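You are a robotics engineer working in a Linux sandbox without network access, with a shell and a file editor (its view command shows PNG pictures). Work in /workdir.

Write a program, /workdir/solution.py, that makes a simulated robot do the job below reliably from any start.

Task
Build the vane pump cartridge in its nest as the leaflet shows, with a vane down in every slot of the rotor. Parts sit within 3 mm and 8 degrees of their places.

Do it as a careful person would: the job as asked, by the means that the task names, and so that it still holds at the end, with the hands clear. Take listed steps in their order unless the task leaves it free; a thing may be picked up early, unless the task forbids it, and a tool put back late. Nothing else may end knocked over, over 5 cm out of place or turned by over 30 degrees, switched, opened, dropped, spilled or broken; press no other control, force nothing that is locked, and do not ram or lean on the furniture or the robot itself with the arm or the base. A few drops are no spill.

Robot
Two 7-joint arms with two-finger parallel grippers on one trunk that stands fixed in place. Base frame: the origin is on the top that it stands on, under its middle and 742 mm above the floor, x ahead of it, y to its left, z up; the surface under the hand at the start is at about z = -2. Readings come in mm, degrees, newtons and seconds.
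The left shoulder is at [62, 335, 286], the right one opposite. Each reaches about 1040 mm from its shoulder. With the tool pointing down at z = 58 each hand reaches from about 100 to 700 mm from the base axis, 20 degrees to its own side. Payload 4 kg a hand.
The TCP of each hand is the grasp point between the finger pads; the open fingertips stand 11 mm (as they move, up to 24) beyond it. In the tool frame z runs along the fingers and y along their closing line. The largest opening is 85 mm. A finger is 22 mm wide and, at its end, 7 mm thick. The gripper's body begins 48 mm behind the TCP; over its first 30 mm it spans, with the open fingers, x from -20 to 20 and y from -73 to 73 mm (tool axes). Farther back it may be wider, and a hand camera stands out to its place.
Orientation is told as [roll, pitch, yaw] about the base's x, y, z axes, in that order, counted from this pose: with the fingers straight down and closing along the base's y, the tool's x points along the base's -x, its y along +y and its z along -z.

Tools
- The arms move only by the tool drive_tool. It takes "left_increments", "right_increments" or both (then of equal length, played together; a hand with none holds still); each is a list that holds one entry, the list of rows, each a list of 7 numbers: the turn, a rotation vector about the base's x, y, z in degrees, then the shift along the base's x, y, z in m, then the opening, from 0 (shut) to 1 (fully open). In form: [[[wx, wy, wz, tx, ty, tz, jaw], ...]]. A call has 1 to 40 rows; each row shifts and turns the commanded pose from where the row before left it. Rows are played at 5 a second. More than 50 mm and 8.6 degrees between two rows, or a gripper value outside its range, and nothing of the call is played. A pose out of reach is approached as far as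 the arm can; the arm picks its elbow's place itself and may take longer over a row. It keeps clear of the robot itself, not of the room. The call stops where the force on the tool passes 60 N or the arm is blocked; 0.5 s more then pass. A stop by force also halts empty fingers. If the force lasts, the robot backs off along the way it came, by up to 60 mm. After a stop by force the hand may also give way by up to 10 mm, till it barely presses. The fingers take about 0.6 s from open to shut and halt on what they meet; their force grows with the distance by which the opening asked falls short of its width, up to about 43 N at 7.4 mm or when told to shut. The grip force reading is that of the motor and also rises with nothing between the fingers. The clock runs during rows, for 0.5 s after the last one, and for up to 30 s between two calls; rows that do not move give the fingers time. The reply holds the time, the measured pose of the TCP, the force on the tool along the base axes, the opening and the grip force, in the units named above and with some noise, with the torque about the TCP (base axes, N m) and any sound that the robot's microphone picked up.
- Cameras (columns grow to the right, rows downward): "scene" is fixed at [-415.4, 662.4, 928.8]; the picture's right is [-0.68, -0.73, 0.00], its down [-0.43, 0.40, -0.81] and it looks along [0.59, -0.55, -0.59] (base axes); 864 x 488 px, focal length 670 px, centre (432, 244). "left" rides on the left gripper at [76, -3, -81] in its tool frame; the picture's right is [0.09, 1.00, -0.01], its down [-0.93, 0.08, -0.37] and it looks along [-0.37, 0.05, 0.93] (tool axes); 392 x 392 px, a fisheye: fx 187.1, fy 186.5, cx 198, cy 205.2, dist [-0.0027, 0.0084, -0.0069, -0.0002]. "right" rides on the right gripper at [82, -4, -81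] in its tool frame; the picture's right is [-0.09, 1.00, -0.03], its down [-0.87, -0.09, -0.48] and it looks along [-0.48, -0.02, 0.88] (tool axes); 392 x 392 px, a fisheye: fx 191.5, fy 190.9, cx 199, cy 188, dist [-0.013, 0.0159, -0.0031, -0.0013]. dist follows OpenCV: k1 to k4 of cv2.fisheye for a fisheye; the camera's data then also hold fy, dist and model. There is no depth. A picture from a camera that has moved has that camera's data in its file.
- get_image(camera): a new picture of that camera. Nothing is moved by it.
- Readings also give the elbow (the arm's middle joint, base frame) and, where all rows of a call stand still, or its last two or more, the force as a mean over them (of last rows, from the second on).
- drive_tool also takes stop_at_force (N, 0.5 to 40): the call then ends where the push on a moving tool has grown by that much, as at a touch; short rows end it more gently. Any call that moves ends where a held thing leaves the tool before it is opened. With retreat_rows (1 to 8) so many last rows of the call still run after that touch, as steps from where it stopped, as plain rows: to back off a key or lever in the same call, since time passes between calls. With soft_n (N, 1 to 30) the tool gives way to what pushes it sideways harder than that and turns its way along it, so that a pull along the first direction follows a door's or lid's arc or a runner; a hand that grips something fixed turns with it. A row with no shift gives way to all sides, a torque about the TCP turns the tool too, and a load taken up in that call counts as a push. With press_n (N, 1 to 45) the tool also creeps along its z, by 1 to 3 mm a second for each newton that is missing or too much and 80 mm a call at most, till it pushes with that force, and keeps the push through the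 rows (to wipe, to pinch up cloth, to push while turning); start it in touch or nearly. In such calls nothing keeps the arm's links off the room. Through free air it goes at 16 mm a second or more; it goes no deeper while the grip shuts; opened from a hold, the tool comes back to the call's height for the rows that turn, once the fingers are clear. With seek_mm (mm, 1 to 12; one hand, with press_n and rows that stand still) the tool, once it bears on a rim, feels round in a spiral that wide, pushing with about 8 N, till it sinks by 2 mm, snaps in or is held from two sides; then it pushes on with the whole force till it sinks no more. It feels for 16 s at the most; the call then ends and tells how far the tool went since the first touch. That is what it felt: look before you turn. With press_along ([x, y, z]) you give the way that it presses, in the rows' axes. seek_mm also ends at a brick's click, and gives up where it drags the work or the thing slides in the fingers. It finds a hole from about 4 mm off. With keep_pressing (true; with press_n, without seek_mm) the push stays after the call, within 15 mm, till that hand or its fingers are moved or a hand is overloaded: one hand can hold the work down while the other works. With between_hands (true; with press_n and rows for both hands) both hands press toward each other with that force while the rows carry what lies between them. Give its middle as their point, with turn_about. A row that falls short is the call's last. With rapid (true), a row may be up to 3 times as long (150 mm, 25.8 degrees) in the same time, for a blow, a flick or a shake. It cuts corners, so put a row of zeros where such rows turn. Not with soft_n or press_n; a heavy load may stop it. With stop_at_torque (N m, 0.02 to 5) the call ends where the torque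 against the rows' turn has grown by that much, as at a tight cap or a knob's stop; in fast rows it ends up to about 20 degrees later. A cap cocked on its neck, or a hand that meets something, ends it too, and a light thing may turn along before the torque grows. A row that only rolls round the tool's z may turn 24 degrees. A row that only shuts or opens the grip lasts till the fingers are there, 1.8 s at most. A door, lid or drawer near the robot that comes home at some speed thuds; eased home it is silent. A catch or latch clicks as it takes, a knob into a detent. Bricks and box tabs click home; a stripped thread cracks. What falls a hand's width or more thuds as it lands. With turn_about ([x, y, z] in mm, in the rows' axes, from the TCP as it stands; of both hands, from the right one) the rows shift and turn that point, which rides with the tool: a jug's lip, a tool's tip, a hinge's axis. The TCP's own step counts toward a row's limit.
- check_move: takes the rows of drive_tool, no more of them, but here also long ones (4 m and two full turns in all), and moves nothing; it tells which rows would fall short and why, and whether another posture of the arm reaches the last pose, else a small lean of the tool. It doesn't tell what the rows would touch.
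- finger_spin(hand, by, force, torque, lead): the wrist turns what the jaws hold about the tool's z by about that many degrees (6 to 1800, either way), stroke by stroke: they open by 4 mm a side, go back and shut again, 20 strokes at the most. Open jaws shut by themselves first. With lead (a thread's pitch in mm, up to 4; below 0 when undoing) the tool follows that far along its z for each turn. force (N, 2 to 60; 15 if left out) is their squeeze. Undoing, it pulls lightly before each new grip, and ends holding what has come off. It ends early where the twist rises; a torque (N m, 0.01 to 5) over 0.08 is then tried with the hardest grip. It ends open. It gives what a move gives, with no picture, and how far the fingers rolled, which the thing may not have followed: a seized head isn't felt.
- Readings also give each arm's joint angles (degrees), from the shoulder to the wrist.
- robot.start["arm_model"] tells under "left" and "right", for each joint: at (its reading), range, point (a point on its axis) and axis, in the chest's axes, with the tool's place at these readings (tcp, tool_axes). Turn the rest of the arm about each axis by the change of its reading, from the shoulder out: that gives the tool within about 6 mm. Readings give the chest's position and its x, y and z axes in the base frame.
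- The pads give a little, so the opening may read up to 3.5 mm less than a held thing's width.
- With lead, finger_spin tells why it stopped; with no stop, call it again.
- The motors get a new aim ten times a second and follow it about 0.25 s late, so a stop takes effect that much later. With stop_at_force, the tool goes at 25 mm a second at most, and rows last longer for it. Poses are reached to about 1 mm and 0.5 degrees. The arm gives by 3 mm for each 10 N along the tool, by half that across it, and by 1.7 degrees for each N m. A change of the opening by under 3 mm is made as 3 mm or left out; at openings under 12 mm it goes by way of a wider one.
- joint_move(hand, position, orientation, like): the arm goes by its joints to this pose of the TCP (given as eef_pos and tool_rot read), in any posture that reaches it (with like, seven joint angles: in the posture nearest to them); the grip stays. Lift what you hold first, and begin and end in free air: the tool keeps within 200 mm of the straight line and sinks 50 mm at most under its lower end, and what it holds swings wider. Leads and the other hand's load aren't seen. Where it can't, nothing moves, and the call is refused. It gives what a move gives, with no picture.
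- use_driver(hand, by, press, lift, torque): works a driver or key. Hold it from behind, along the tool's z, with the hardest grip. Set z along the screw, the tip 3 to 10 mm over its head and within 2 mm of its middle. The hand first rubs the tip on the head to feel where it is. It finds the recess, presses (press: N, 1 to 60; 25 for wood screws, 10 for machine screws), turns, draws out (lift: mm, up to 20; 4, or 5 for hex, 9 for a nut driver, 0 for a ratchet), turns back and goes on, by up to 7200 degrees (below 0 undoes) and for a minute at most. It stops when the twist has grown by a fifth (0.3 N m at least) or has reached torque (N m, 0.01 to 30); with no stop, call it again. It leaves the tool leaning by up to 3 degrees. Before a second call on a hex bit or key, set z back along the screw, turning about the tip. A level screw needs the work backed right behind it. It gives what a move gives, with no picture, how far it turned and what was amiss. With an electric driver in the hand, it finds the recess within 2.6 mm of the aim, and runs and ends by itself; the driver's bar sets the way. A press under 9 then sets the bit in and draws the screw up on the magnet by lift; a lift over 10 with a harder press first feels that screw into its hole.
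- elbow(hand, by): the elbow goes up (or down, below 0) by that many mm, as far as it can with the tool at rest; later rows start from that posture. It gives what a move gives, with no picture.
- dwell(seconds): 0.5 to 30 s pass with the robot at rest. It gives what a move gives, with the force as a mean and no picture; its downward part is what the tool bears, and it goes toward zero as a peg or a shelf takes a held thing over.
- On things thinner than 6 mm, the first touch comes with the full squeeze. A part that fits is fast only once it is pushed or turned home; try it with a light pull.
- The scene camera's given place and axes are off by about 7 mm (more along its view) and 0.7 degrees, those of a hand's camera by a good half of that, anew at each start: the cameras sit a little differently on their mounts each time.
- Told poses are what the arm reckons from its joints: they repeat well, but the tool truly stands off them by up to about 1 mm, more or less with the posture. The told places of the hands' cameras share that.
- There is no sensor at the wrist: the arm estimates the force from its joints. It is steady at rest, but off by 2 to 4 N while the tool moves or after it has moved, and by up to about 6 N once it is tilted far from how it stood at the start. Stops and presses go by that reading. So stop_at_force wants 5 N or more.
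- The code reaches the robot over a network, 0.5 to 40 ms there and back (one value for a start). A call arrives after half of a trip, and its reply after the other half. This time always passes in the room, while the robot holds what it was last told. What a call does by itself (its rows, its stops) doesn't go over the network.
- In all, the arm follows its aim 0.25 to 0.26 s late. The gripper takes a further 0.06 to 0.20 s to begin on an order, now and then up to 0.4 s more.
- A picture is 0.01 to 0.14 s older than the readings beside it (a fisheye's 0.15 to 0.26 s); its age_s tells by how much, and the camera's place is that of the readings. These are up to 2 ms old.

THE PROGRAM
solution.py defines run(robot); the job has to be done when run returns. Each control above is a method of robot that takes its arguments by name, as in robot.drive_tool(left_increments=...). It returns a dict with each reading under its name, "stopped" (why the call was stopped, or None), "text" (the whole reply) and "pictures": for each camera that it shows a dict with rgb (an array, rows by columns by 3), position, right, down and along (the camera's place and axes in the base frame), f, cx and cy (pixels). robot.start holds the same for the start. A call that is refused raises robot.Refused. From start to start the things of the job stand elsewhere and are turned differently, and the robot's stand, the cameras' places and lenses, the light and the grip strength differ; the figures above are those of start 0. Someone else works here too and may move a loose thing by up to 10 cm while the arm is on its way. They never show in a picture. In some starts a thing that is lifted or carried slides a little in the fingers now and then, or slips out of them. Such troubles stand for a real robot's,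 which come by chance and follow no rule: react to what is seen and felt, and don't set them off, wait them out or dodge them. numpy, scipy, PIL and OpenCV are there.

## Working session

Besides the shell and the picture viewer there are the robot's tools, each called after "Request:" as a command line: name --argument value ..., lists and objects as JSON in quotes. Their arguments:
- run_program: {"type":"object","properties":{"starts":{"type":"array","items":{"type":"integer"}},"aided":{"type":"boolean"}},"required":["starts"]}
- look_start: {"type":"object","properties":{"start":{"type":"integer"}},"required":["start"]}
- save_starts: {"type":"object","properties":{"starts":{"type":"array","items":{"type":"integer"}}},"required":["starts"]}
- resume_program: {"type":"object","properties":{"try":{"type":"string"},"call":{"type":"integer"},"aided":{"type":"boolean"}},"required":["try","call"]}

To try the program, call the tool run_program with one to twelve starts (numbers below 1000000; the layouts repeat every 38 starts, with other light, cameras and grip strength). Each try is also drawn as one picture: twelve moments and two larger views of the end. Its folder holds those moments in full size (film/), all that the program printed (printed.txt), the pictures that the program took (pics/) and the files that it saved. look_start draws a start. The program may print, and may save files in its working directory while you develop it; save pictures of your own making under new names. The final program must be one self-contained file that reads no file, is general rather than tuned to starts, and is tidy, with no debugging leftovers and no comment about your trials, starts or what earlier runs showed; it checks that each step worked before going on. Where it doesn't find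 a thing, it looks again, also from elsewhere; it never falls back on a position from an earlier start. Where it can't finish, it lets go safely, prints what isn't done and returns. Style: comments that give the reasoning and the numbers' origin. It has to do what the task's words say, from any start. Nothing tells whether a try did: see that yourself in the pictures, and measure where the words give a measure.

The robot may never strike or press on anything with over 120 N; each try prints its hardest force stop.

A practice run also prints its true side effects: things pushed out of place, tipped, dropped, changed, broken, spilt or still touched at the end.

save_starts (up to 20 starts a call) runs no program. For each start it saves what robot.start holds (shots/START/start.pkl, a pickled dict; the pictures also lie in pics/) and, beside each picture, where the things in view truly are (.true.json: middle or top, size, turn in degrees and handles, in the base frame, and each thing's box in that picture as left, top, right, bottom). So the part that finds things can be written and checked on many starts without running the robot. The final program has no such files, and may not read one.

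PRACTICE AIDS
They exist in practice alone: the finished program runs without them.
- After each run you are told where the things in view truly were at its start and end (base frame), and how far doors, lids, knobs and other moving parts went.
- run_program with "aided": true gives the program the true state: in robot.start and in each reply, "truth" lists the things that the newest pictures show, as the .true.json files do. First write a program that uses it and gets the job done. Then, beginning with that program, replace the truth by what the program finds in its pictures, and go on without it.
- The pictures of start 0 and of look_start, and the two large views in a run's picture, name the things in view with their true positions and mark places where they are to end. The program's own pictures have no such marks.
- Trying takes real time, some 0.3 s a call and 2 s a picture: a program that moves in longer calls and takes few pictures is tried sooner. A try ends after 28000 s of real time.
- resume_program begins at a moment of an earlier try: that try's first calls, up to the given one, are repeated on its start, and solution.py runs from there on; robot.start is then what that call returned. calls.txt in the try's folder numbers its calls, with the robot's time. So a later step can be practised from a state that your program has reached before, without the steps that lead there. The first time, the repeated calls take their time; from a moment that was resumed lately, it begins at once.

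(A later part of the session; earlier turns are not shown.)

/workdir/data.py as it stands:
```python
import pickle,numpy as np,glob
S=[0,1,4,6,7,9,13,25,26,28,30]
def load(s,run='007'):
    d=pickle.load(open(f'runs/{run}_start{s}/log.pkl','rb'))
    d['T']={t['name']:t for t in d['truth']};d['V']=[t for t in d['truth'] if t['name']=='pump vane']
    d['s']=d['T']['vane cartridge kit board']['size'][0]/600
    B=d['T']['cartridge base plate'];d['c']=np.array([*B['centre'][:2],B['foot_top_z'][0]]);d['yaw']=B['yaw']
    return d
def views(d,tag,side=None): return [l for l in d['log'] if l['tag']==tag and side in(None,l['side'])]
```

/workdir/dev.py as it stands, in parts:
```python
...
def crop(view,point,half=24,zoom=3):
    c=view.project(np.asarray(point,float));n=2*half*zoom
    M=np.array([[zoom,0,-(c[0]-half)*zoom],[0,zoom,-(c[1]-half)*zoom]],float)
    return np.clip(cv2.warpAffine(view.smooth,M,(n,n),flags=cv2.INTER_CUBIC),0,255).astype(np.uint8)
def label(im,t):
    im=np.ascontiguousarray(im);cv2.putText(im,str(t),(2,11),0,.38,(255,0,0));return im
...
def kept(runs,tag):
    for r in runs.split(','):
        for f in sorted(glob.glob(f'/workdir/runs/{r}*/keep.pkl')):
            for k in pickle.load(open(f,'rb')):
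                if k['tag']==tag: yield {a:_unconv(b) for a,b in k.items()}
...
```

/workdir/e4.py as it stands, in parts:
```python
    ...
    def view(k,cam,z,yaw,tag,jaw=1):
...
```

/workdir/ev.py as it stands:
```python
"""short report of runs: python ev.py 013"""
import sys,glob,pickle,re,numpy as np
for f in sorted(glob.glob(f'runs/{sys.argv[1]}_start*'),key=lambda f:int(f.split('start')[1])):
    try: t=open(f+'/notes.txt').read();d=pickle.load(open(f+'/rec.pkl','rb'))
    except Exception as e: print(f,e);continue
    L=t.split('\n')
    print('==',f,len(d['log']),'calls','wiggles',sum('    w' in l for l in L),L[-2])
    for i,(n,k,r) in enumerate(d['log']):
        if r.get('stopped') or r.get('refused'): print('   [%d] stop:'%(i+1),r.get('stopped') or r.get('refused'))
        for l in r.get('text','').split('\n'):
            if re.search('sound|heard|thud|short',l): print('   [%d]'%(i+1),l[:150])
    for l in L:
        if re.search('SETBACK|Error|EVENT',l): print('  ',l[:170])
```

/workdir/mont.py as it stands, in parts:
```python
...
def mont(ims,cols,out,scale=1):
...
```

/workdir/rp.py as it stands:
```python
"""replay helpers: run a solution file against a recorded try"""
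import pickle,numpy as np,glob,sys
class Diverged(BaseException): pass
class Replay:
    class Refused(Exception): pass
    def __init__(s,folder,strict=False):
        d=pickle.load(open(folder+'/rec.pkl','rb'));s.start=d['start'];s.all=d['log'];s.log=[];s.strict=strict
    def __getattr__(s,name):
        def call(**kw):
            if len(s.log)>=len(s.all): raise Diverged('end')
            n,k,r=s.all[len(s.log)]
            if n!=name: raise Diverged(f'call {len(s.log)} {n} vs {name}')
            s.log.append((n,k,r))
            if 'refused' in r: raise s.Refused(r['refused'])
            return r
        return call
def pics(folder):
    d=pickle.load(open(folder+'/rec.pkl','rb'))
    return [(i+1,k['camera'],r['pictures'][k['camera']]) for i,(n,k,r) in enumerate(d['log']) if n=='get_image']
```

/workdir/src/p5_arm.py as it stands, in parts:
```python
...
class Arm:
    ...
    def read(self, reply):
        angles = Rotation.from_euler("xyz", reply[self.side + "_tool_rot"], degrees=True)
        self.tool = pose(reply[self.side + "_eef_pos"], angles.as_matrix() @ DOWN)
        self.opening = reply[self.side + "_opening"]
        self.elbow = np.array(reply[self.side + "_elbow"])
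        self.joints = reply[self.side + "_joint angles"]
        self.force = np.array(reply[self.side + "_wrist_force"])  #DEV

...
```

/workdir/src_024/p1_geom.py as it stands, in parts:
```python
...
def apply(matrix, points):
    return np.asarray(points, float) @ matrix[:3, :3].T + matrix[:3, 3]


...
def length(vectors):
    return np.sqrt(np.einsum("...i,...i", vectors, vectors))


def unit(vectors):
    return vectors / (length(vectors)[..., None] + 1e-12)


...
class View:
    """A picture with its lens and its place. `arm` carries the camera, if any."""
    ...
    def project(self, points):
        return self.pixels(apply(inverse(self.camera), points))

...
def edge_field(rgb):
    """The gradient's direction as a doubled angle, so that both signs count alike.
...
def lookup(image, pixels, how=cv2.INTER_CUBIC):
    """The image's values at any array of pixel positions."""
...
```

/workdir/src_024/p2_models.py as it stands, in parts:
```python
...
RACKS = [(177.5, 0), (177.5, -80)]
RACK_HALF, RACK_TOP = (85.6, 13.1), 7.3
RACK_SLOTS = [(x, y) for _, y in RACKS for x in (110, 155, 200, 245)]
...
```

```bash
cd /workdir; python ev.py 026 | grep -v "changed by as much" | cut -c1-150; cat > nt.sh <<'EOF'
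#!/bin/bash
# nt.sh run from to
awk -v a=${2:-0} -v b=${3:-99999} '{n=substr($1,2)+0} n>=a && n<=b' runs/$1/notes.txt | grep -v '  h \|    w \|nest?\|slots\| rotor \[' | cut -c1-${4:-210}
EOF
chmod +x nt.sh; ./nt.sh 026_start220 100 | grep -v "lean 0.0 \|lean 10.0 " | head -90
```

```text
== runs/026_start195 444 calls wiggles 0 cpu 29 mem 240
   [141] SETBACK TEST DROP
== runs/026_start198 527 calls wiggles 0 cpu 83 mem 386
   [252] SETBACK TEST DROP
   [316] SETBACK no vane is there
== runs/026_start200 579 calls wiggles 13 cpu 50 mem 257
   [225] SETBACK TEST DROP
   [325] SETBACK the vane's pose remains in doubt
== runs/026_start204 472 calls wiggles 2 cpu 33 mem 240
   [274] SETBACK TEST DROP
== runs/026_start205 642 calls wiggles 0 cpu 55 mem 240
   [189] stop: stopped in row 10 (left hand): the held thing left the tool; the commanded pose is now the measured one
   [211] stop: stopped in row 4 (left hand): the held thing left the tool; the commanded pose is now the measured one
   [189] SETBACK the left arm was stopped: stopped in row 10 (left hand): the held thing left the tool; the commanded pose is now the measured one
   [211] SETBACK the left arm was stopped: stopped in row 4 (left hand): the held thing left the tool; the commanded pose is now the measured one
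   [313] SETBACK TEST DROP
== runs/026_start208 543 calls wiggles 9 cpu 49 mem 240
   [177] stop: stopped in row 1 (left hand): the held thing left the tool; the commanded pose is now the measured one
   [431] stop: stopped in row 2 (left hand): the held thing left the tool; the commanded pose is now the measured one
   [155] SETBACK TEST DROP
   [177] SETBACK the left arm was stopped: stopped in row 1 (left hand): the held thing left the tool; the commanded pose is now the measured one
   [431] SETBACK the left arm was stopped: stopped in row 2 (left hand): the held thing left the tool; the commanded pose is now the measured one
== runs/026_start220 1030 calls wiggles 0 cpu 226 mem 526
   [162] stop: stopped in row 1 (left hand): the held thing left the tool; the commanded pose is now the measured one
   [216] stop: stopped in row 1 (left hand): the held thing left the tool; the commanded pose is now the measured one
   [328] stop: stopped in row 8 (left hand): the held thing left the tool; the commanded pose is now the measured one
   [162] SETBACK TEST DROP
   [216] SETBACK the left arm was stopped: stopped in row 1 (left hand): the held thing left the tool; the commanded pose is now the measured one
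   [328] SETBACK the left arm was stopped: stopped in row 8 (left hand): the held thing left the tool; the commanded pose is now the measured one
   [456] SETBACK no vane is there
   [521] SETBACK no vane is there
   [582] SETBACK the fingers did not close on it
   [638] SETBACK no vane is there
   [683] SETBACK the fingers did not close on it
   [709] SETBACK no vane is there
   [770] SETBACK no vane is there
   [810] SETBACK no vane is there
   [850] SETBACK no vane is there
   [898] SETBACK no vane is there
   [922] SETBACK no vane is there
   [986] SETBACK no vane is there
[119] vanes [(3.14, 23, [90, 17, 11]), (2.35, 23, [100, -74, 11]), (2.03, 23, [186, -74, 10]), (1.93, 23, [227, -73, 11]), (1.84, 23, [143, 0, 11]), (1.74, 23, [186, 0, 11]), (1.53, 23, [227, 0, 12]), (1.42, 23
[127] vane stand [(1.49, 23, [301.2, -193.1, 12.5, -0.3, 2.1, -5.4])]
[135] vane stand [(2.09, 23, [298.2, -233.2, 15.1, 2.5, -0.9, -6.6])]
[143] vane stand [(1.93, 23, [294.1, -274.4, 15.4, 0.8, -2.1, -8.7])]
[151] vane stand [(1.91, 23, [229.1, -184.8, 15.7, -0.6, -2.7, 0.5])]
[157] vane stand [(2.48, 23, [324.3, -141.5, 14.9, 0.4, 1.3, -6.0])]
[160] picked 2.5 2.4 [-0.14  0.56  0.13] [ 1.3 -1.1  1.3]
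[162] SETBACK TEST DROP
[171] vanes [(1.66, 23, [91, 16, 10]), (1.36, 23, [83, -68, 10]), (1.13, 23, [107, -68, 10]), (1.01, 23, [144, -73, 11]), (0.97, 23, [184, -64, 10])]
[179] vane stand [(2.01, 23, [323.7, -142.1, 14.1, -0.4, 1.2, -4.9]), (0.74, 23, [315.2, -133.7, 17.2, 1.2, -2.0, -7.7])]
[187] vane stand [(1.58, 23, [232.9, -142.8, 15.6, -0.6, 0.8, -8.6])]
[190] picked 2.5 2.4 [ 0.32 -0.24  0.03] [ 1.3 -0.2 -0.3]
[211] vane stand [(1.82, 23, [297.8, -233.4, 15.7, -1.6, 2.0, -3.2]), (0.66, 23, [306.3, -236.2, 17.1, -9.1, 2.0, -40.4])]
[214] picked 2.5 2.4 [ 0.09 -0.3   0.23] [1.5 0.4 0.5]
[216] SETBACK the left arm was stopped: stopped in row 1 (left hand): the held thing left the tool; the commanded pose is now the measured one
[225] vanes [(1.6, 23, [186, -70, 12]), (1.17, 23, [149, -67, 11]), (1.06, 23, [243, -68, 10]), (0.91, 23, [109, -62, 13]), (0.82, 23, [184, 0, 11])]
[233] vane stand [(2.08, 23, [224.9, -226.2, 14.4, -1.8, -2.4, 4.4])]
[241] vane stand [(1.49, 23, [229.4, -185.3, 15.7, 7.7, 1.0, -7.3])]
[249] vane stand [(0.88, 23, [219.7, -267.9, 14.9, 11.9, 3.7, -13.4]), (0.71, 23, [220.6, -282.5, 15.5, 6.7, 4.2, -2.4])]
[249] vane stray [(0.72, 2, [218.8, -278.6, 10.7, 0.0, 0.0, -6.2]), (0.19, 2, [219.2, -288.5, 10.0, 0.0, 0.0, -4.9])]
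[257] vane stand [(0.7, 23, [239.9, -140.4, 16.6, 10.3, -0.3, -5.6])]
[257] vane stray [(0.13, 2, [232.2, -149.3, 9.8, 0.0, 0.0, -6.1]), (0.13, 2, [249.7, -144.4, 9.4, -0.0, -0.0, -96.5])]
[265] vane stand [(1.37, 23, [292.8, -231.4, 17.2, 5.1, -4.6, 2.5])]
[273] vane stand [(2.08, 23, [224.0, -225.7, 15.6, -2.1, 3.1, -7.7])]
[276] picked 2.5 2.4 [-0.4  -0.13  0.04] [ 1.4 -0.6  1. ]
[297] vane stand [(1.87, 23, [293.4, -274.7, 15.6, -0.8, -0.0, -5.1])]
[300] picked 2.5 2.4 [-0.16  0.35  0.03] [ 1.6 -1.7  2. ]
[318] elbow [263.1  35.  506. ] 145.7 [ 0.46  0.16 -0.22]
[322] vane stand [(1.88, 23, [219.9, -266.9, 12.9, -1.4, -0.6, -9.0])]
[323] elbow [202.   -8.1 493. ] 49.36 [ 0.46 -0.35  0.08]
[326] picked 2.5 2.4 [-0.31 -0.18 -0.39] [-0.2 -0.9  0.5]
[328] SETBACK the left arm was stopped: stopped in row 8 (left hand): the held thing left the tool; the commanded pose is now the measured one
[337] vanes [(1.15, 23, [230, -66, 11]), (1.11, 23, [223, -72, 12]), (0.97, 23, [230, -79, 12]), (0.79, 23, [102, -72, 9]), (0.78, 23, [87, 7, 11])]
[345] vane stand [(0.56, 23, [213.7, -263.2, 16.5, 0.8, 0.3, -3.9]), (0.5, 23, [230.9, -280.3, 16.9, 1.6, -3.6, -101.4])]
[345] vane stray [(0.19, 2, [218.7, -278.2, 9.8, 0.0, 0.0, -6.1]), (0.18, 2, [220.7, -259.8, 10.0, 0.0, 0.0, -6.1])]
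[353] vane stand [(0.65, 23, [219.2, -266.0, 12.8, -0.9, 2.0, -3.2])]
[353] vane stray [(0.14, 2, [218.5, -278.1, 10.1, 0.0, 0.0, -6.3]), (0.13, 2, [220.5, -259.8, 10.1, 0.0, 0.0, -6.3])]
[361] vane stand [(0.81, 23, [218.9, -266.9, 12.1, 1.8, -0.7, -3.3]), (0.56, 23, [210.8, -280.6, 17.6, -8.6, 2.4, -10.5])]
[361] vane stray [(0.21, 2, [218.6, -278.3, 10.0, 0.0, 0.0, -7.1]), (0.16, 2, [220.5, -259.8, 9.9, 0.0, 0.0, -7.1])]
[369] vane stand [(0.77, 23, [233.5, -143.6, 12.8, 12.8, -1.8, -5.9])]
[369] vane stray [(0.21, 2, [234.3, -131.2, 10.7, -0.0, 0.0, -6.2]), (0.12, 2, [232.3, -149.5, 10.7, 0.0, 0.0, -6.2])]
[377] vane stand [(2.04, 23, [323.9, -142.1, 14.0, -2.9, 1.4, -4.6]), (0.84, 23, [307.9, -132.6, 13.8, 0.7, -6.0, -17.0])]
[385] vane stand [(1.77, 23, [229.1, -184.1, 13.1, 1.0, -1.1, -14.3])]
[388] picked 2.5 2.4 [-0.26  0.01 -0.07] [0.4 1.1 0.7]
[407] vane stand [(1.81, 23, [301.7, -192.6, 15.4, -4.3, 1.8, -7.4])]
[410] picked 2.5 2.4 [ 0.22 -0.25 -0.57] [ 1.3 -0.6 -0.6]
[431] vane stand [(2.3, 23, [324.2, -141.7, 14.9, -0.5, 2.5, -4.3])]
[434] picked 2.5 2.4 [ 0.3  -0.19 -0.17] [ 1.9 -0.1  0.6]
[452] elbow [139.1 -34.  480.9] -84.58 [ 0.42 -0.24  0.23]
[456] vane stand [(0.57, 23, [292.5, -233.6, 17.3, -13.3, -4.6, 15.0])]
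[456] vane stray [(0.11, 2, [297.0, -239.8, 10.4, 0.0, -0.0, -3.2]), (0.09, 2, [292.9, -214.0, 10.4, -0.0, 0.0, -98.7])]
[456] SETBACK no vane is there
[464] vanes [(1.19, 2, [156, -70, 5]), (0.92, 23, [223, -69, 8]), (0.88, 23, [185, -7, 12]), (0.85, 23, [242, -70, 9]), (0.79, 23, [182, -68, 9]), (0.6, 23, [114, -64, 11])]
[472] vane stray [(1.18, 2, [230.6, -198.2, 12.0, 0.0, 0.0, -86.4]), (0.16, 2, [220.7, -196.4, 10.1, -0.0, -0.0, -96.7])]
[480] vane stand [(1.12, 23, [219.0, -266.4, 12.9, 1.9, -0.0, -7.9])]
[488] vane stand [(1.23, 23, [290.7, -231.8, 13.4, 2.5, -3.2, -6.3])]
[496] vane stand [(1.19, 23, [221.7, -282.6, 14.2, 2.1, 4.1, -5.3])]
[504] vane stand [(1.02, 23, [223.3, -225.5, 13.6, 2.0, -0.0, -5.9])]
[512] vane stand [(0.56, 23, [307.3, -149.9, 14.0, 0.5, -0.2, -9.0])]
[512] vane stray [(0.2, 2, [307.6, -139.1, 10.3, 0.0, 0.0, -6.0]), (0.11, 2, [323.7, -146.8, 10.7, -0.0, -0.0, -96.2])]
[517] elbow [146.2 -31.  484.1] -56.43 [ 0.44 -0.55 -0.08]
[521] vane stand [(0.4, 23, [291.1, -229.9, 15.5, -2.1, -1.2, 47.7]), (0.36, 23, [305.1, -229.7, 12.1, 27.0, 4.1, -0.8])]
[521] vane stray [(0.3, 2, [296.9, -240.0, 9.8, 0.0, 0.0, -4.9]), (0.1, 2, [298.2, -226.4, 10.1, 0.0, 0.0, -5.1])]
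[521] SETBACK no vane is there
[529] vanes [(0.93, 23, [182, -68, 9]), (0.68, 23, [242, -66, 11]), (0.75, 2, [156, -71, 6]), (0.51, 23, [95, 7, 7]), (0.62, 2, [179, -58, 6])]
[537] vane stand [(1.14, 23, [224.9, -225.9, 12.1, 3.1, 2.8, -3.1])]
[545] vane stray [(0.98, 2, [230.6, -197.7, 11.6, 0.0, 0.0, -87.6]), (0.14, 2, [220.6, -196.4, 9.8, -0.0, -0.0, -96.9])]
[553] vane stand [(1.14, 23, [225.3, -282.8, 15.4, 3.3, -0.1, -6.2])]
[561] vane stray [(0.0, 10, [241.1, -222.0, 8.0, 38.7, -51.5, -77.2]), (0.0, 10, [242.2, -212.0, 7.9, 38.2, -49.1, -79.3])]
[569] vane stand [(0.55, 23, [305.7, -150.7, 12.6, 3.8, 0.4, -11.1]), (0.5, 23, [293.6, -145.6, 13.0, -2.5, 5.9, -96.5])]
[569] vane stray [(0.11, 2, [305.5, -157.2, 10.0, 0.0, 0.0, -6.3]), (0.09, 2, [298.1, -162.8, 9.4, -0.0, -0.0, -98.1])]
[577] vane stand [(1.21, 23, [224.5, -284.9, 12.6, 4.4, -4.7, -11.5]), (0.55, 23, [230.4, -271.1, 17.6, 19.9, -1.6, -4.7])]
[580] picked 0.0 2.4 [ 0.01 -0.28  0.07] [0.5 0.  1.6]
[582] SETBACK the fingers did not close on it
[590] vanes [(1.78, 23, [244, -1, 8]), (1.08, 23, [243, -73, 12]), (0.83, 23, [227, -73, 9]), (0.77, 2, [159, -67, 9]), (0.9, 23, [226, -6, 11])]
[598] vane stand [(1.08, 23, [289.6, -291.8, 13.8, -0.2, 4.2, -12.6])]
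[606] vane stand [(1.1, 23, [217.5, -283.6, 15.7, -1.7, 5.8, -15.5])]
[614] vane stand [(0.72, 23, [284.0, -288.7, 17.1, -7.0, -1.4, -25.2]), (0.61, 23, [293.8, -268.1, 13.4, -14.8, 15.7, -110.4])]
[614] vane stray [(0.19, 2, [292.0, -286.0, 10.0, 0.0, 0.0, -5.8]), (0.12, 2, [288.0, -260.7, 10.0, -0.0, -0.0, -95.3])]
[622] vane stand [(0.68, 23, [211.7, -280.0, 16.5, -9.5, 2.7, -13.6]), (0.6, 23, [220.1, -261.2, 14.1, -41.5, 53.9, -71.2])]
[622] vane stray [(0.16, 2, [218.6, -278.1, 10.5, 0.0, 0.0, -5.7]), (0.13, 2, [220.6, -259.9, 10.4, 0.0, 0.0, -6.1])]
[630] vane stray [(0.6, 2, [230.6, -198.2, 11.7, 0.0, 0.0, -86.3]), (0.05, 2, [224.8, -205.1, 10.8, 0.0, 0.0, 4.5])]
[638] vane stand [(0.87, 23, [234.6, -225.9, 14.3, -0.2, 3.9, -6.5])]
[638] vane stray [(0.24, 2, [225.2, -218.3, 10.6, 0.0, 0.0, -5.5]), (0.15, 2, [215.9, -237.7, 10.0, -0.0, -0.0, -98.9])]
[638] SETBACK no vane is there
[646] vanes [(1.13, 23, [229, -6, 10]), (0.73, 23, [185, -73, 9]), (0.82, 23, [243, 0, 7]), (0.52, 23, [183, -3, 9]), (0.5, 2, [157, -68, 9])]
[654] vane stand [(1.19, 23, [289.7, -292.3, 14.2, -0.4, 2.4, -6.1]), (0.61, 23, [292.5, -275.1, 12.8, 7.0, -3.1, -8.6])]
[662] vane stand [(0.9, 23, [296.1, -293.4, 10.8, 6.0, 1.3, -4.3]), (0.76, 23, [285.5, -289.7, 17.8, 5.7, 0.8, -5.9])]
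[662] vane stray [(0.29, 2, [289.7, -296.1, 10.3, 0.0, 0.0, -7.4]), (0.17, 2, [292.0, -286.1, 10.0, 0.0, 0.0, -6.1])]
[670] vane stand [(0.96, 23, [223.0, -225.6, 11.2, 5.6, -0.2, -3.3])]
```

```bash
cd /workdir && cat mont.py; cat > vw.py <<'EOF'
"""python vw.py run call,call,... x,y,z [half] : crops of the 4 pictures up to each call"""
from dev import *
d=pickle.load(open(f'runs/{sys.argv[1]}/rec.pkl','rb'));ims=[];half=int(sys.argv[4]) if len(sys.argv)>4 else 36
P=[np.array(eval(p),float) for p in sys.argv[3].split('/')]
calls=list(map(int,sys.argv[2].split(',')))
for j,c in enumerate(calls):
    L=[(i+1,k['camera'],r) for i,(n,k,r) in enumerate(d['log'][:c]) if n=='get_image'][-4:]
    for i,cam,r in L: ims.append(label(crop(View(r['pictures'][cam]),P[min(j,len(P)-1)],half,max(1,150//half)),i))
cv2.imwrite('v/vw.png',np.vstack([np.hstack(ims[i:i+4]) for i in range(0,len(ims),4)])[...,::-1])
EOF
python vw.py 026_start220 456,488,472,545 295,-233,18/295,-233,18/231,-198,12
```

```text
import sys,cv2,numpy as np
def mont(ims,cols,out,scale=1):
    ims=[cv2.resize(i,None,fx=scale,fy=scale,interpolation=cv2.INTER_CUBIC) if scale!=1 else i for i in ims]
    h=max(i.shape[0] for i in ims);w=max(i.shape[1] for i in ims)
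    rows=-(-len(ims)//cols);M=np.zeros((rows*h,cols*w,3),np.uint8)
    for k,i in enumerate(ims):
        if i.ndim==2:i=np.dstack([i]*3)
        M[k//cols*h:k//cols*h+i.shape[0],k%cols*w:k%cols*w+i.shape[1]]=i
    cv2.imwrite(out,M[...,::-1])
```

View /workdir/v/vw.png

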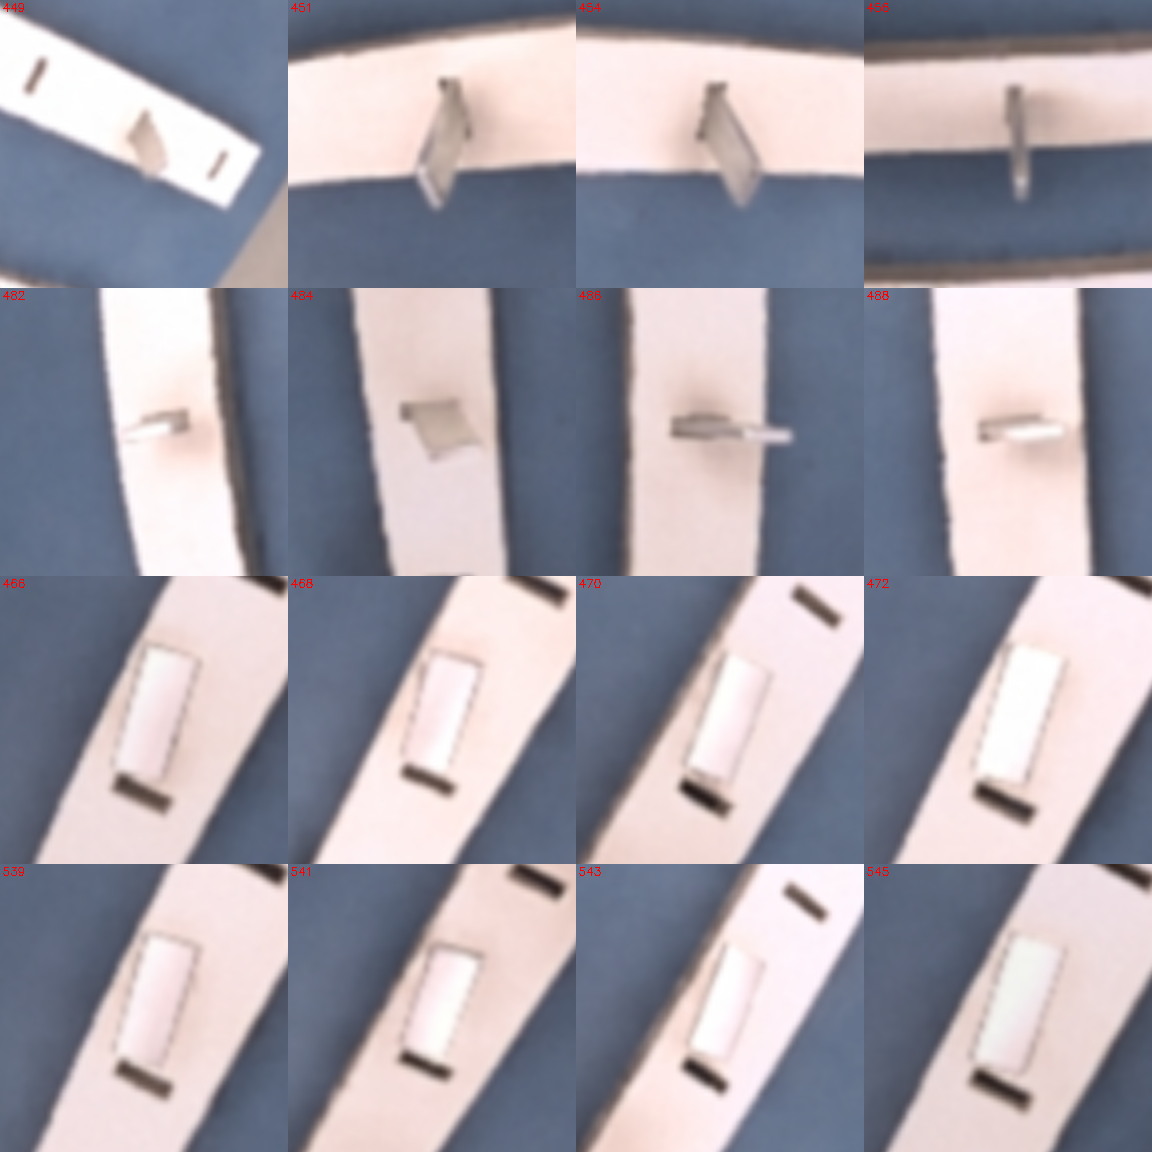

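```bash
cd /workdir && export OMP_NUM_THREADS=1; (timeout 575 sh -c 'python hook.py 026_start220; python hook.py 026_start19' & timeout 575 sh -c 'python hook.py 026_start20; python hook.py 024_start116'; wait) | grep runs/
```

```text
runs/026_start200 579 579 31
runs/026_start204 472 472 14
runs/026_start205 642 642 24
runs/026_start208 543 543 20
runs/026_start220 1030 1030 98
runs/026_start195 444 444 14
runs/026_start198 527 527 19
runs/024_start116 1402 1402 78
```

```bash
cd /workdir && ./nt.sh 026_start198 250 470 190 | grep -v "lean 0.0 \|lean 10.0 " | head -30; echo;  ./nt.sh 026_start200 225 345 190; grep -B1 -A1 "    w" runs/026_start200/notes.txt | cut -c1-120 | head -40
```

```text
[252] SETBACK TEST DROP
[261] vanes [(2.19, 23, [106, -2, 10]), (2.07, 2, [-64, 42, 1]), (0.64, 23, [106, -67, 11]), (0.52, 23, [111, -82, 14]), (0.28, 2, [-31, -13, 41])]
[269] vane stand [(1.78, 23, [245.2, -169.9, 21.9, 2.8, -1.2, -6.1]), (0.6, 23, [253.1, -177.3, 23.0, -4.0, 0.0, -47.1])]
[272] picked 2.9 2.72 [-0.44  0.17 -0.37] [-0.1 -0.7  2. ]
[292] vane stand [(2.15, 23, [322.3, -227.1, 21.7, 2.5, -2.5, -9.1])]
[295] picked 2.9 2.72 [-0.38 -0.15 -0.17] [-0.5 -1.7  0.1]
[316] vane stand [(0.84, 23, [335.7, -129.3, 21.2, -19.1, 1.8, -12.1])]
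[316] vane stray [(0.37, 2, [335.1, -121.0, 16.3, 0.0, 0.0, -7.2]), (0.09, 2, [325.8, -127.1, 15.1, -0.0, -0.0, -98.6])]
[316] SETBACK no vane is there
[324] vanes [(1.11, 23, [95, -78, 11]), (1.11, 23, [107, -69, 15]), (0.75, 23, [114, 7, 14]), (0.29, 2, [102, 0, 6]), (0.34, 2, [47, 18, 8])]
[332] vane stand []
[332] vane stray [(0.37, 2, [252.0, -111.2, 16.5, 0.0, 0.0, -7.3]), (0.28, 2, [254.4, -100.1, 15.2, 0.0, 0.0, -7.5])]
[340] vane stand []
[340] vane stray [(0.43, 2, [252.2, -111.3, 16.4, 0.0, 0.0, -7.6]), (0.23, 2, [270.0, -120.6, 14.9, -0.0, -0.0, -96.7])]
[348] vane stand [(0.56, 23, [339.5, -130.0, 23.2, 1.6, -3.6, 4.5])]
[348] vane stray [(0.33, 2, [335.1, -121.3, 16.6, 0.0, 0.0, -6.7]), (0.29, 2, [332.6, -142.0, 16.5, -0.0, 0.0, -7.3])]
[361] elbow [200.  -13.1 484.9] 90.05 [ 0.55  0.71 -0.5 ]
[396] elbow [224.2  18.  516. ] -94.38 [-0.06 -0.08 -0.3 ]
[402] vanes [(2.58, 2, [-64, 43, 0]), (0.52, 2, [13, -186, 0]), (0.47, 2, [37, -186, 0]), (0.47, 23, [81, -157, 11]), (0.46, 2, [-37, -186, 0])]
[410] vane stray [(2.69, 2, [397.7, 39.4, 9.4, 0.0, 0.0, -16.3]), (0.14, 2, [394.8, 29.3, 9.4, 0.0, 0.0, -17.0])]
[410] grip left room 3.83 open 33.67 lean 12.0 [ 8.76  0.   23.  ]
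[418] picked 24.7 24.67 [-0.01 -0.26 -0.33] [-1.8 -1.1  6.2]
[438] vane stray [(2.61, 2, [251.4, 86.4, 9.5, 0.0, 0.0, 43.3])]
[438] grip left room 4.11 open 19.61 lean 55.0 [-5.11  0.   30.34]
[451] picked 10.9 10.61 [ 0.17  0.13 -0.43] [ 0.4 -0.1  2.4]
[453] elbow [401.  297.9 529.9] 199.88 [-0.4   0.44 -0.22]

[225] SETBACK TEST DROP
[234] vanes [(2.18, 10, [10, -100, 5]), (0.73, 2, [91, 0, 8]), (0.54, 23, [83, -69, 11]), (0.53, 23, [96, -11, 10]), (0.42, 23, [90, -63, 13])]
[236] grip right room 5.64 open 18 lean 0.0 [-3.5   0.   28.04]
[242] vane stand [(2.12, 23, [267.9, -73.2, 22.5, -3.1, -0.0, 7.9])]
[242] grip right room 5.64 open 18 lean 0.0 [-3.5   0.   28.04]
[245] picked 2.4 2.41 [-0.69 -0.16 -0.42] [ 0.1 -1.   1.1]
[260] grip right room 5.64 open 18 lean 0.0 [-3.5   0.   28.04]
[266] vane stand [(1.67, 23, [278.0, -155.9, 22.8, -3.6, -1.7, 8.0])]
[266] grip right room 5.64 open 18 lean 0.0 [-3.5   0.   28.04]
[269] picked 2.4 2.41 [-0.73 -0.24 -0.62] [ 0.5 -1.6  1. ]
[283] grip right room 5.64 open 18 lean 0.0 [-3.5   0.   28.04]
[289] vane stand [(1.58, 23, [400.6, -110.6, 22.1, 12.3, 9.7, 68.8]), (0.77, 23, [411.7, -121.8, 19.3, 14.2, 4.2, 31.6])]
[289] grip right room 5.52 open 24 lean 0.0 [-3.5   0.   28.04]
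[295] vane stand [(1.44, 23, [409.0, -115.1, 20.8, 6.5, -2.0, 34.5])]
[295] grip right room 5.64 open 18 lean 0.0 [ 3.5   0.   28.04]
[301] vane stand [(1.71, 23, [405.4, -112.9, 23.0, -13.9, -4.1, 70.3]), (1.01, 23, [412.7, -104.2, 19.1, -11.7, 4.1, -46.6])]
[301] grip right room 5.52 open 24 lean 0.0 [-3.5   0.   28.04]
[307] vane stand [(1.1, 23, [413.4, -105.1, 19.2, -12.2, 5.8, -34.3]), (0.83, 23, [404.4, -122.8, 18.7, 4.9, -3.4, -13.9])]
[307] grip right room 5.52 open 24 lean 0.0 [-3.5   0.   28.04]
[313] vane stand [(1.61, 23, [401.0, -109.7, 21.7, 11.8, 9.6, 60.1]), (0.39, 23, [416.1, -112.8, 19.9, 17.7, 15.3, 86.8])]
[313] grip right room 5.52 open 24 lean 0.0 [-3.5   0.   28.04]
[319] vane stand [(1.48, 23, [410.2, -102.4, 23.0, -14.1, -1.0, -28.5]), (0.93, 23, [403.5, -123.2, 19.0, 11.2, -0.7, -16.7])]
[319] grip right room 5.52 open 24 lean 0.0 [-3.5   0.   28.04]
[325] vane stand [(1.5, 23, [401.3, -110.7, 22.6, 10.3, 11.6, 62.0]), (0.49, 23, [416.6, -110.3, 19.8, -13.2, 13.7, -73.4])]
[325] SETBACK the vane's pose remains in doubt
[333] vanes [(1.69, 23, [143, 0, 9]), (1.13, 23, [160, 59, 12]), (1.08, 2, [238, 0, 8]), (0.95, 23, [184, 4, 8]), (0.56, 23, [231, 7, 11])]
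[341] vane stand [(1.18, 23, [346.3, -106.8, 20.5, 4.1, -0.8, 0.4])]
[431]   h 18.21 [ 0.21 -0.06 -2.59] [ 1.4 -2.   3. ]
[432]     w [0.  1.2 0. ] [-0.37 -1.07 -0.09] [ 1.9 -3.   0.6]
[433]   h 16.81 [ 0.05 -0.13 -1.99] [ 2.4 -3.6  2.9]
[434]     w [0.  1.2 0. ] [ 0.01 -0.27 -1.89] [ 3.3 -4.6  3.2]
[435]     w [0 0 0] [ 0.1  -0.22 -1.89] [ 2.4 -3.8  3.2]
[436]     w [ 0.  -1.2  0. ] [-0.   -0.05 -1.69] [ 2.4 -1.1  3. ]
[437]     w [0 0 0] [-0.27  0.03 -0.49] [ 0.8 -2.2  1.3]
[438]   h 14.81 [ 0.19 -0.03 -2.19] [ 1.8 -3.3  3.4]
[439]     w [0.  1.2 0. ] [ 0.15 -0.17 -1.79] [ 2.9 -4.2  3.5]
[440]     w [0 0 0] [ 0.24 -0.12 -1.79] [ 1.8 -3.4  3.6]
[441]     w [ 0.  -1.2  0. ] [-0.26 -0.06 -1.19] [ 1.2 -1.6  1.7]
[442]     w [0 0 0] [-0.26 -0.06 -0.49] [ 0.4 -2.1  1.1]
[443]   h 13.71 [ 0.1  -0.08 -1.59] [ 1.5 -3.2  2.7]
[444]   h 12.71 [ 0.24 -0.12 -2.09] [ 1.4 -3.7  4. ]
[445]     w [0.  1.2 0. ] [ 0.29 -0.21 -1.79] [ 2.6 -4.2  2.8]
[446]     w [0 0 0] [ 0.37 -0.16 -1.79] [ 1.7 -3.4  3. ]
[447]     w [ 0.  -1.2  0. ] [-0.5   0.15 -0.89] [ 1.  -0.7  0.8]
[448]     w [0 0 0] [ 0.09  0.14 -0.59] [ 1.8 -2.5  1.5]
[452] nest? [-0.13 -0.16  0.    0.    0.   -0.01] 1.0
```

```bash
cd /workdir && cat > x_mask.py <<'EOF'
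import copy
def rim(middle, half, z, pitch=6.0):
    corners = np.array([(1, 1), (-1, 1), (-1, -1), (1, -1), (1, 1)]) * half + middle
    points = np.concatenate([np.linspace(a, b, int(length(b - a) / pitch) + 1, endpoint=False) for a, b in zip(corners, corners[1:])])
    return np.c_[points, np.full(len(points), float(z))]
SLOT_H=(1.7,5.8)
def without_racks(view, nest, scale, grow=7):
    def area(*outlines):
        mask = np.zeros(view.smooth.shape[:2], np.uint8)
        for points in outlines:
            cv2.fillPoly(mask, [(16 * view.project(apply(nest, points * scale))).astype(np.int32)], 1, shift=4)
        return mask
    disc = cv2.getStructuringElement(cv2.MORPH_ELLIPSE, (grow, grow))
    whole = area(*(rim(rack, RACK_HALF, z) for rack in RACKS for z in (0, RACK_TOP / 2, RACK_TOP)))
    tops = area(*(rim(rack, RACK_HALF, RACK_TOP) for rack in RACKS)) - area(*(rim(slot, SLOT_H, RACK_TOP) for slot in RACK_SLOTS))
    heed = 1 - cv2.dilate(whole, disc) + cv2.erode(tops, disc)
    v = copy.copy(view); v.fields = {}; v.heed = heed
    return v
def edge_match(self, points, along, blur):
    if blur not in self.fields:
        f=edge_field(self.smooth)
        if hasattr(self,'heed'): f=f*self.heed[...,None]
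        self.fields[blur] = cv2.GaussianBlur(f, (0, 0), blur)
    pixels = self.project(points)
    x, y = np.moveaxis(unit(self.project(points + 0.1 * along) - pixels), -1, 0)
    field = lookup(self.fields[blur], pixels, cv2.INTER_LINEAR)
    return field[..., 0] * (y * y - x * x) - field[..., 1] * 2 * x * y
View.edge_match=edge_match
EOF
cat > t_m2.py <<'EOF'
from dev import *
exec(open('x_mask.py').read())
ims=[]
for k in kept('026_start220','vane_at'):
    if k['call'] in (456,545,654):
        for v in k['views'][-2:]:
            m=without_racks(v,k['nest'],k['scale']);f=length(edge_field(v.smooth))
            im=np.dstack([f*255,f*m.heed*255,f*m.heed*255+60*(1-m.heed)]);ims+= [np.clip(v.smooth,0,255).astype(np.uint8),np.clip(im,0,255).astype(np.uint8)]
mont(ims,4,'v/m.png')
EOF
python t_m2.py
```

```text
(no output)
```

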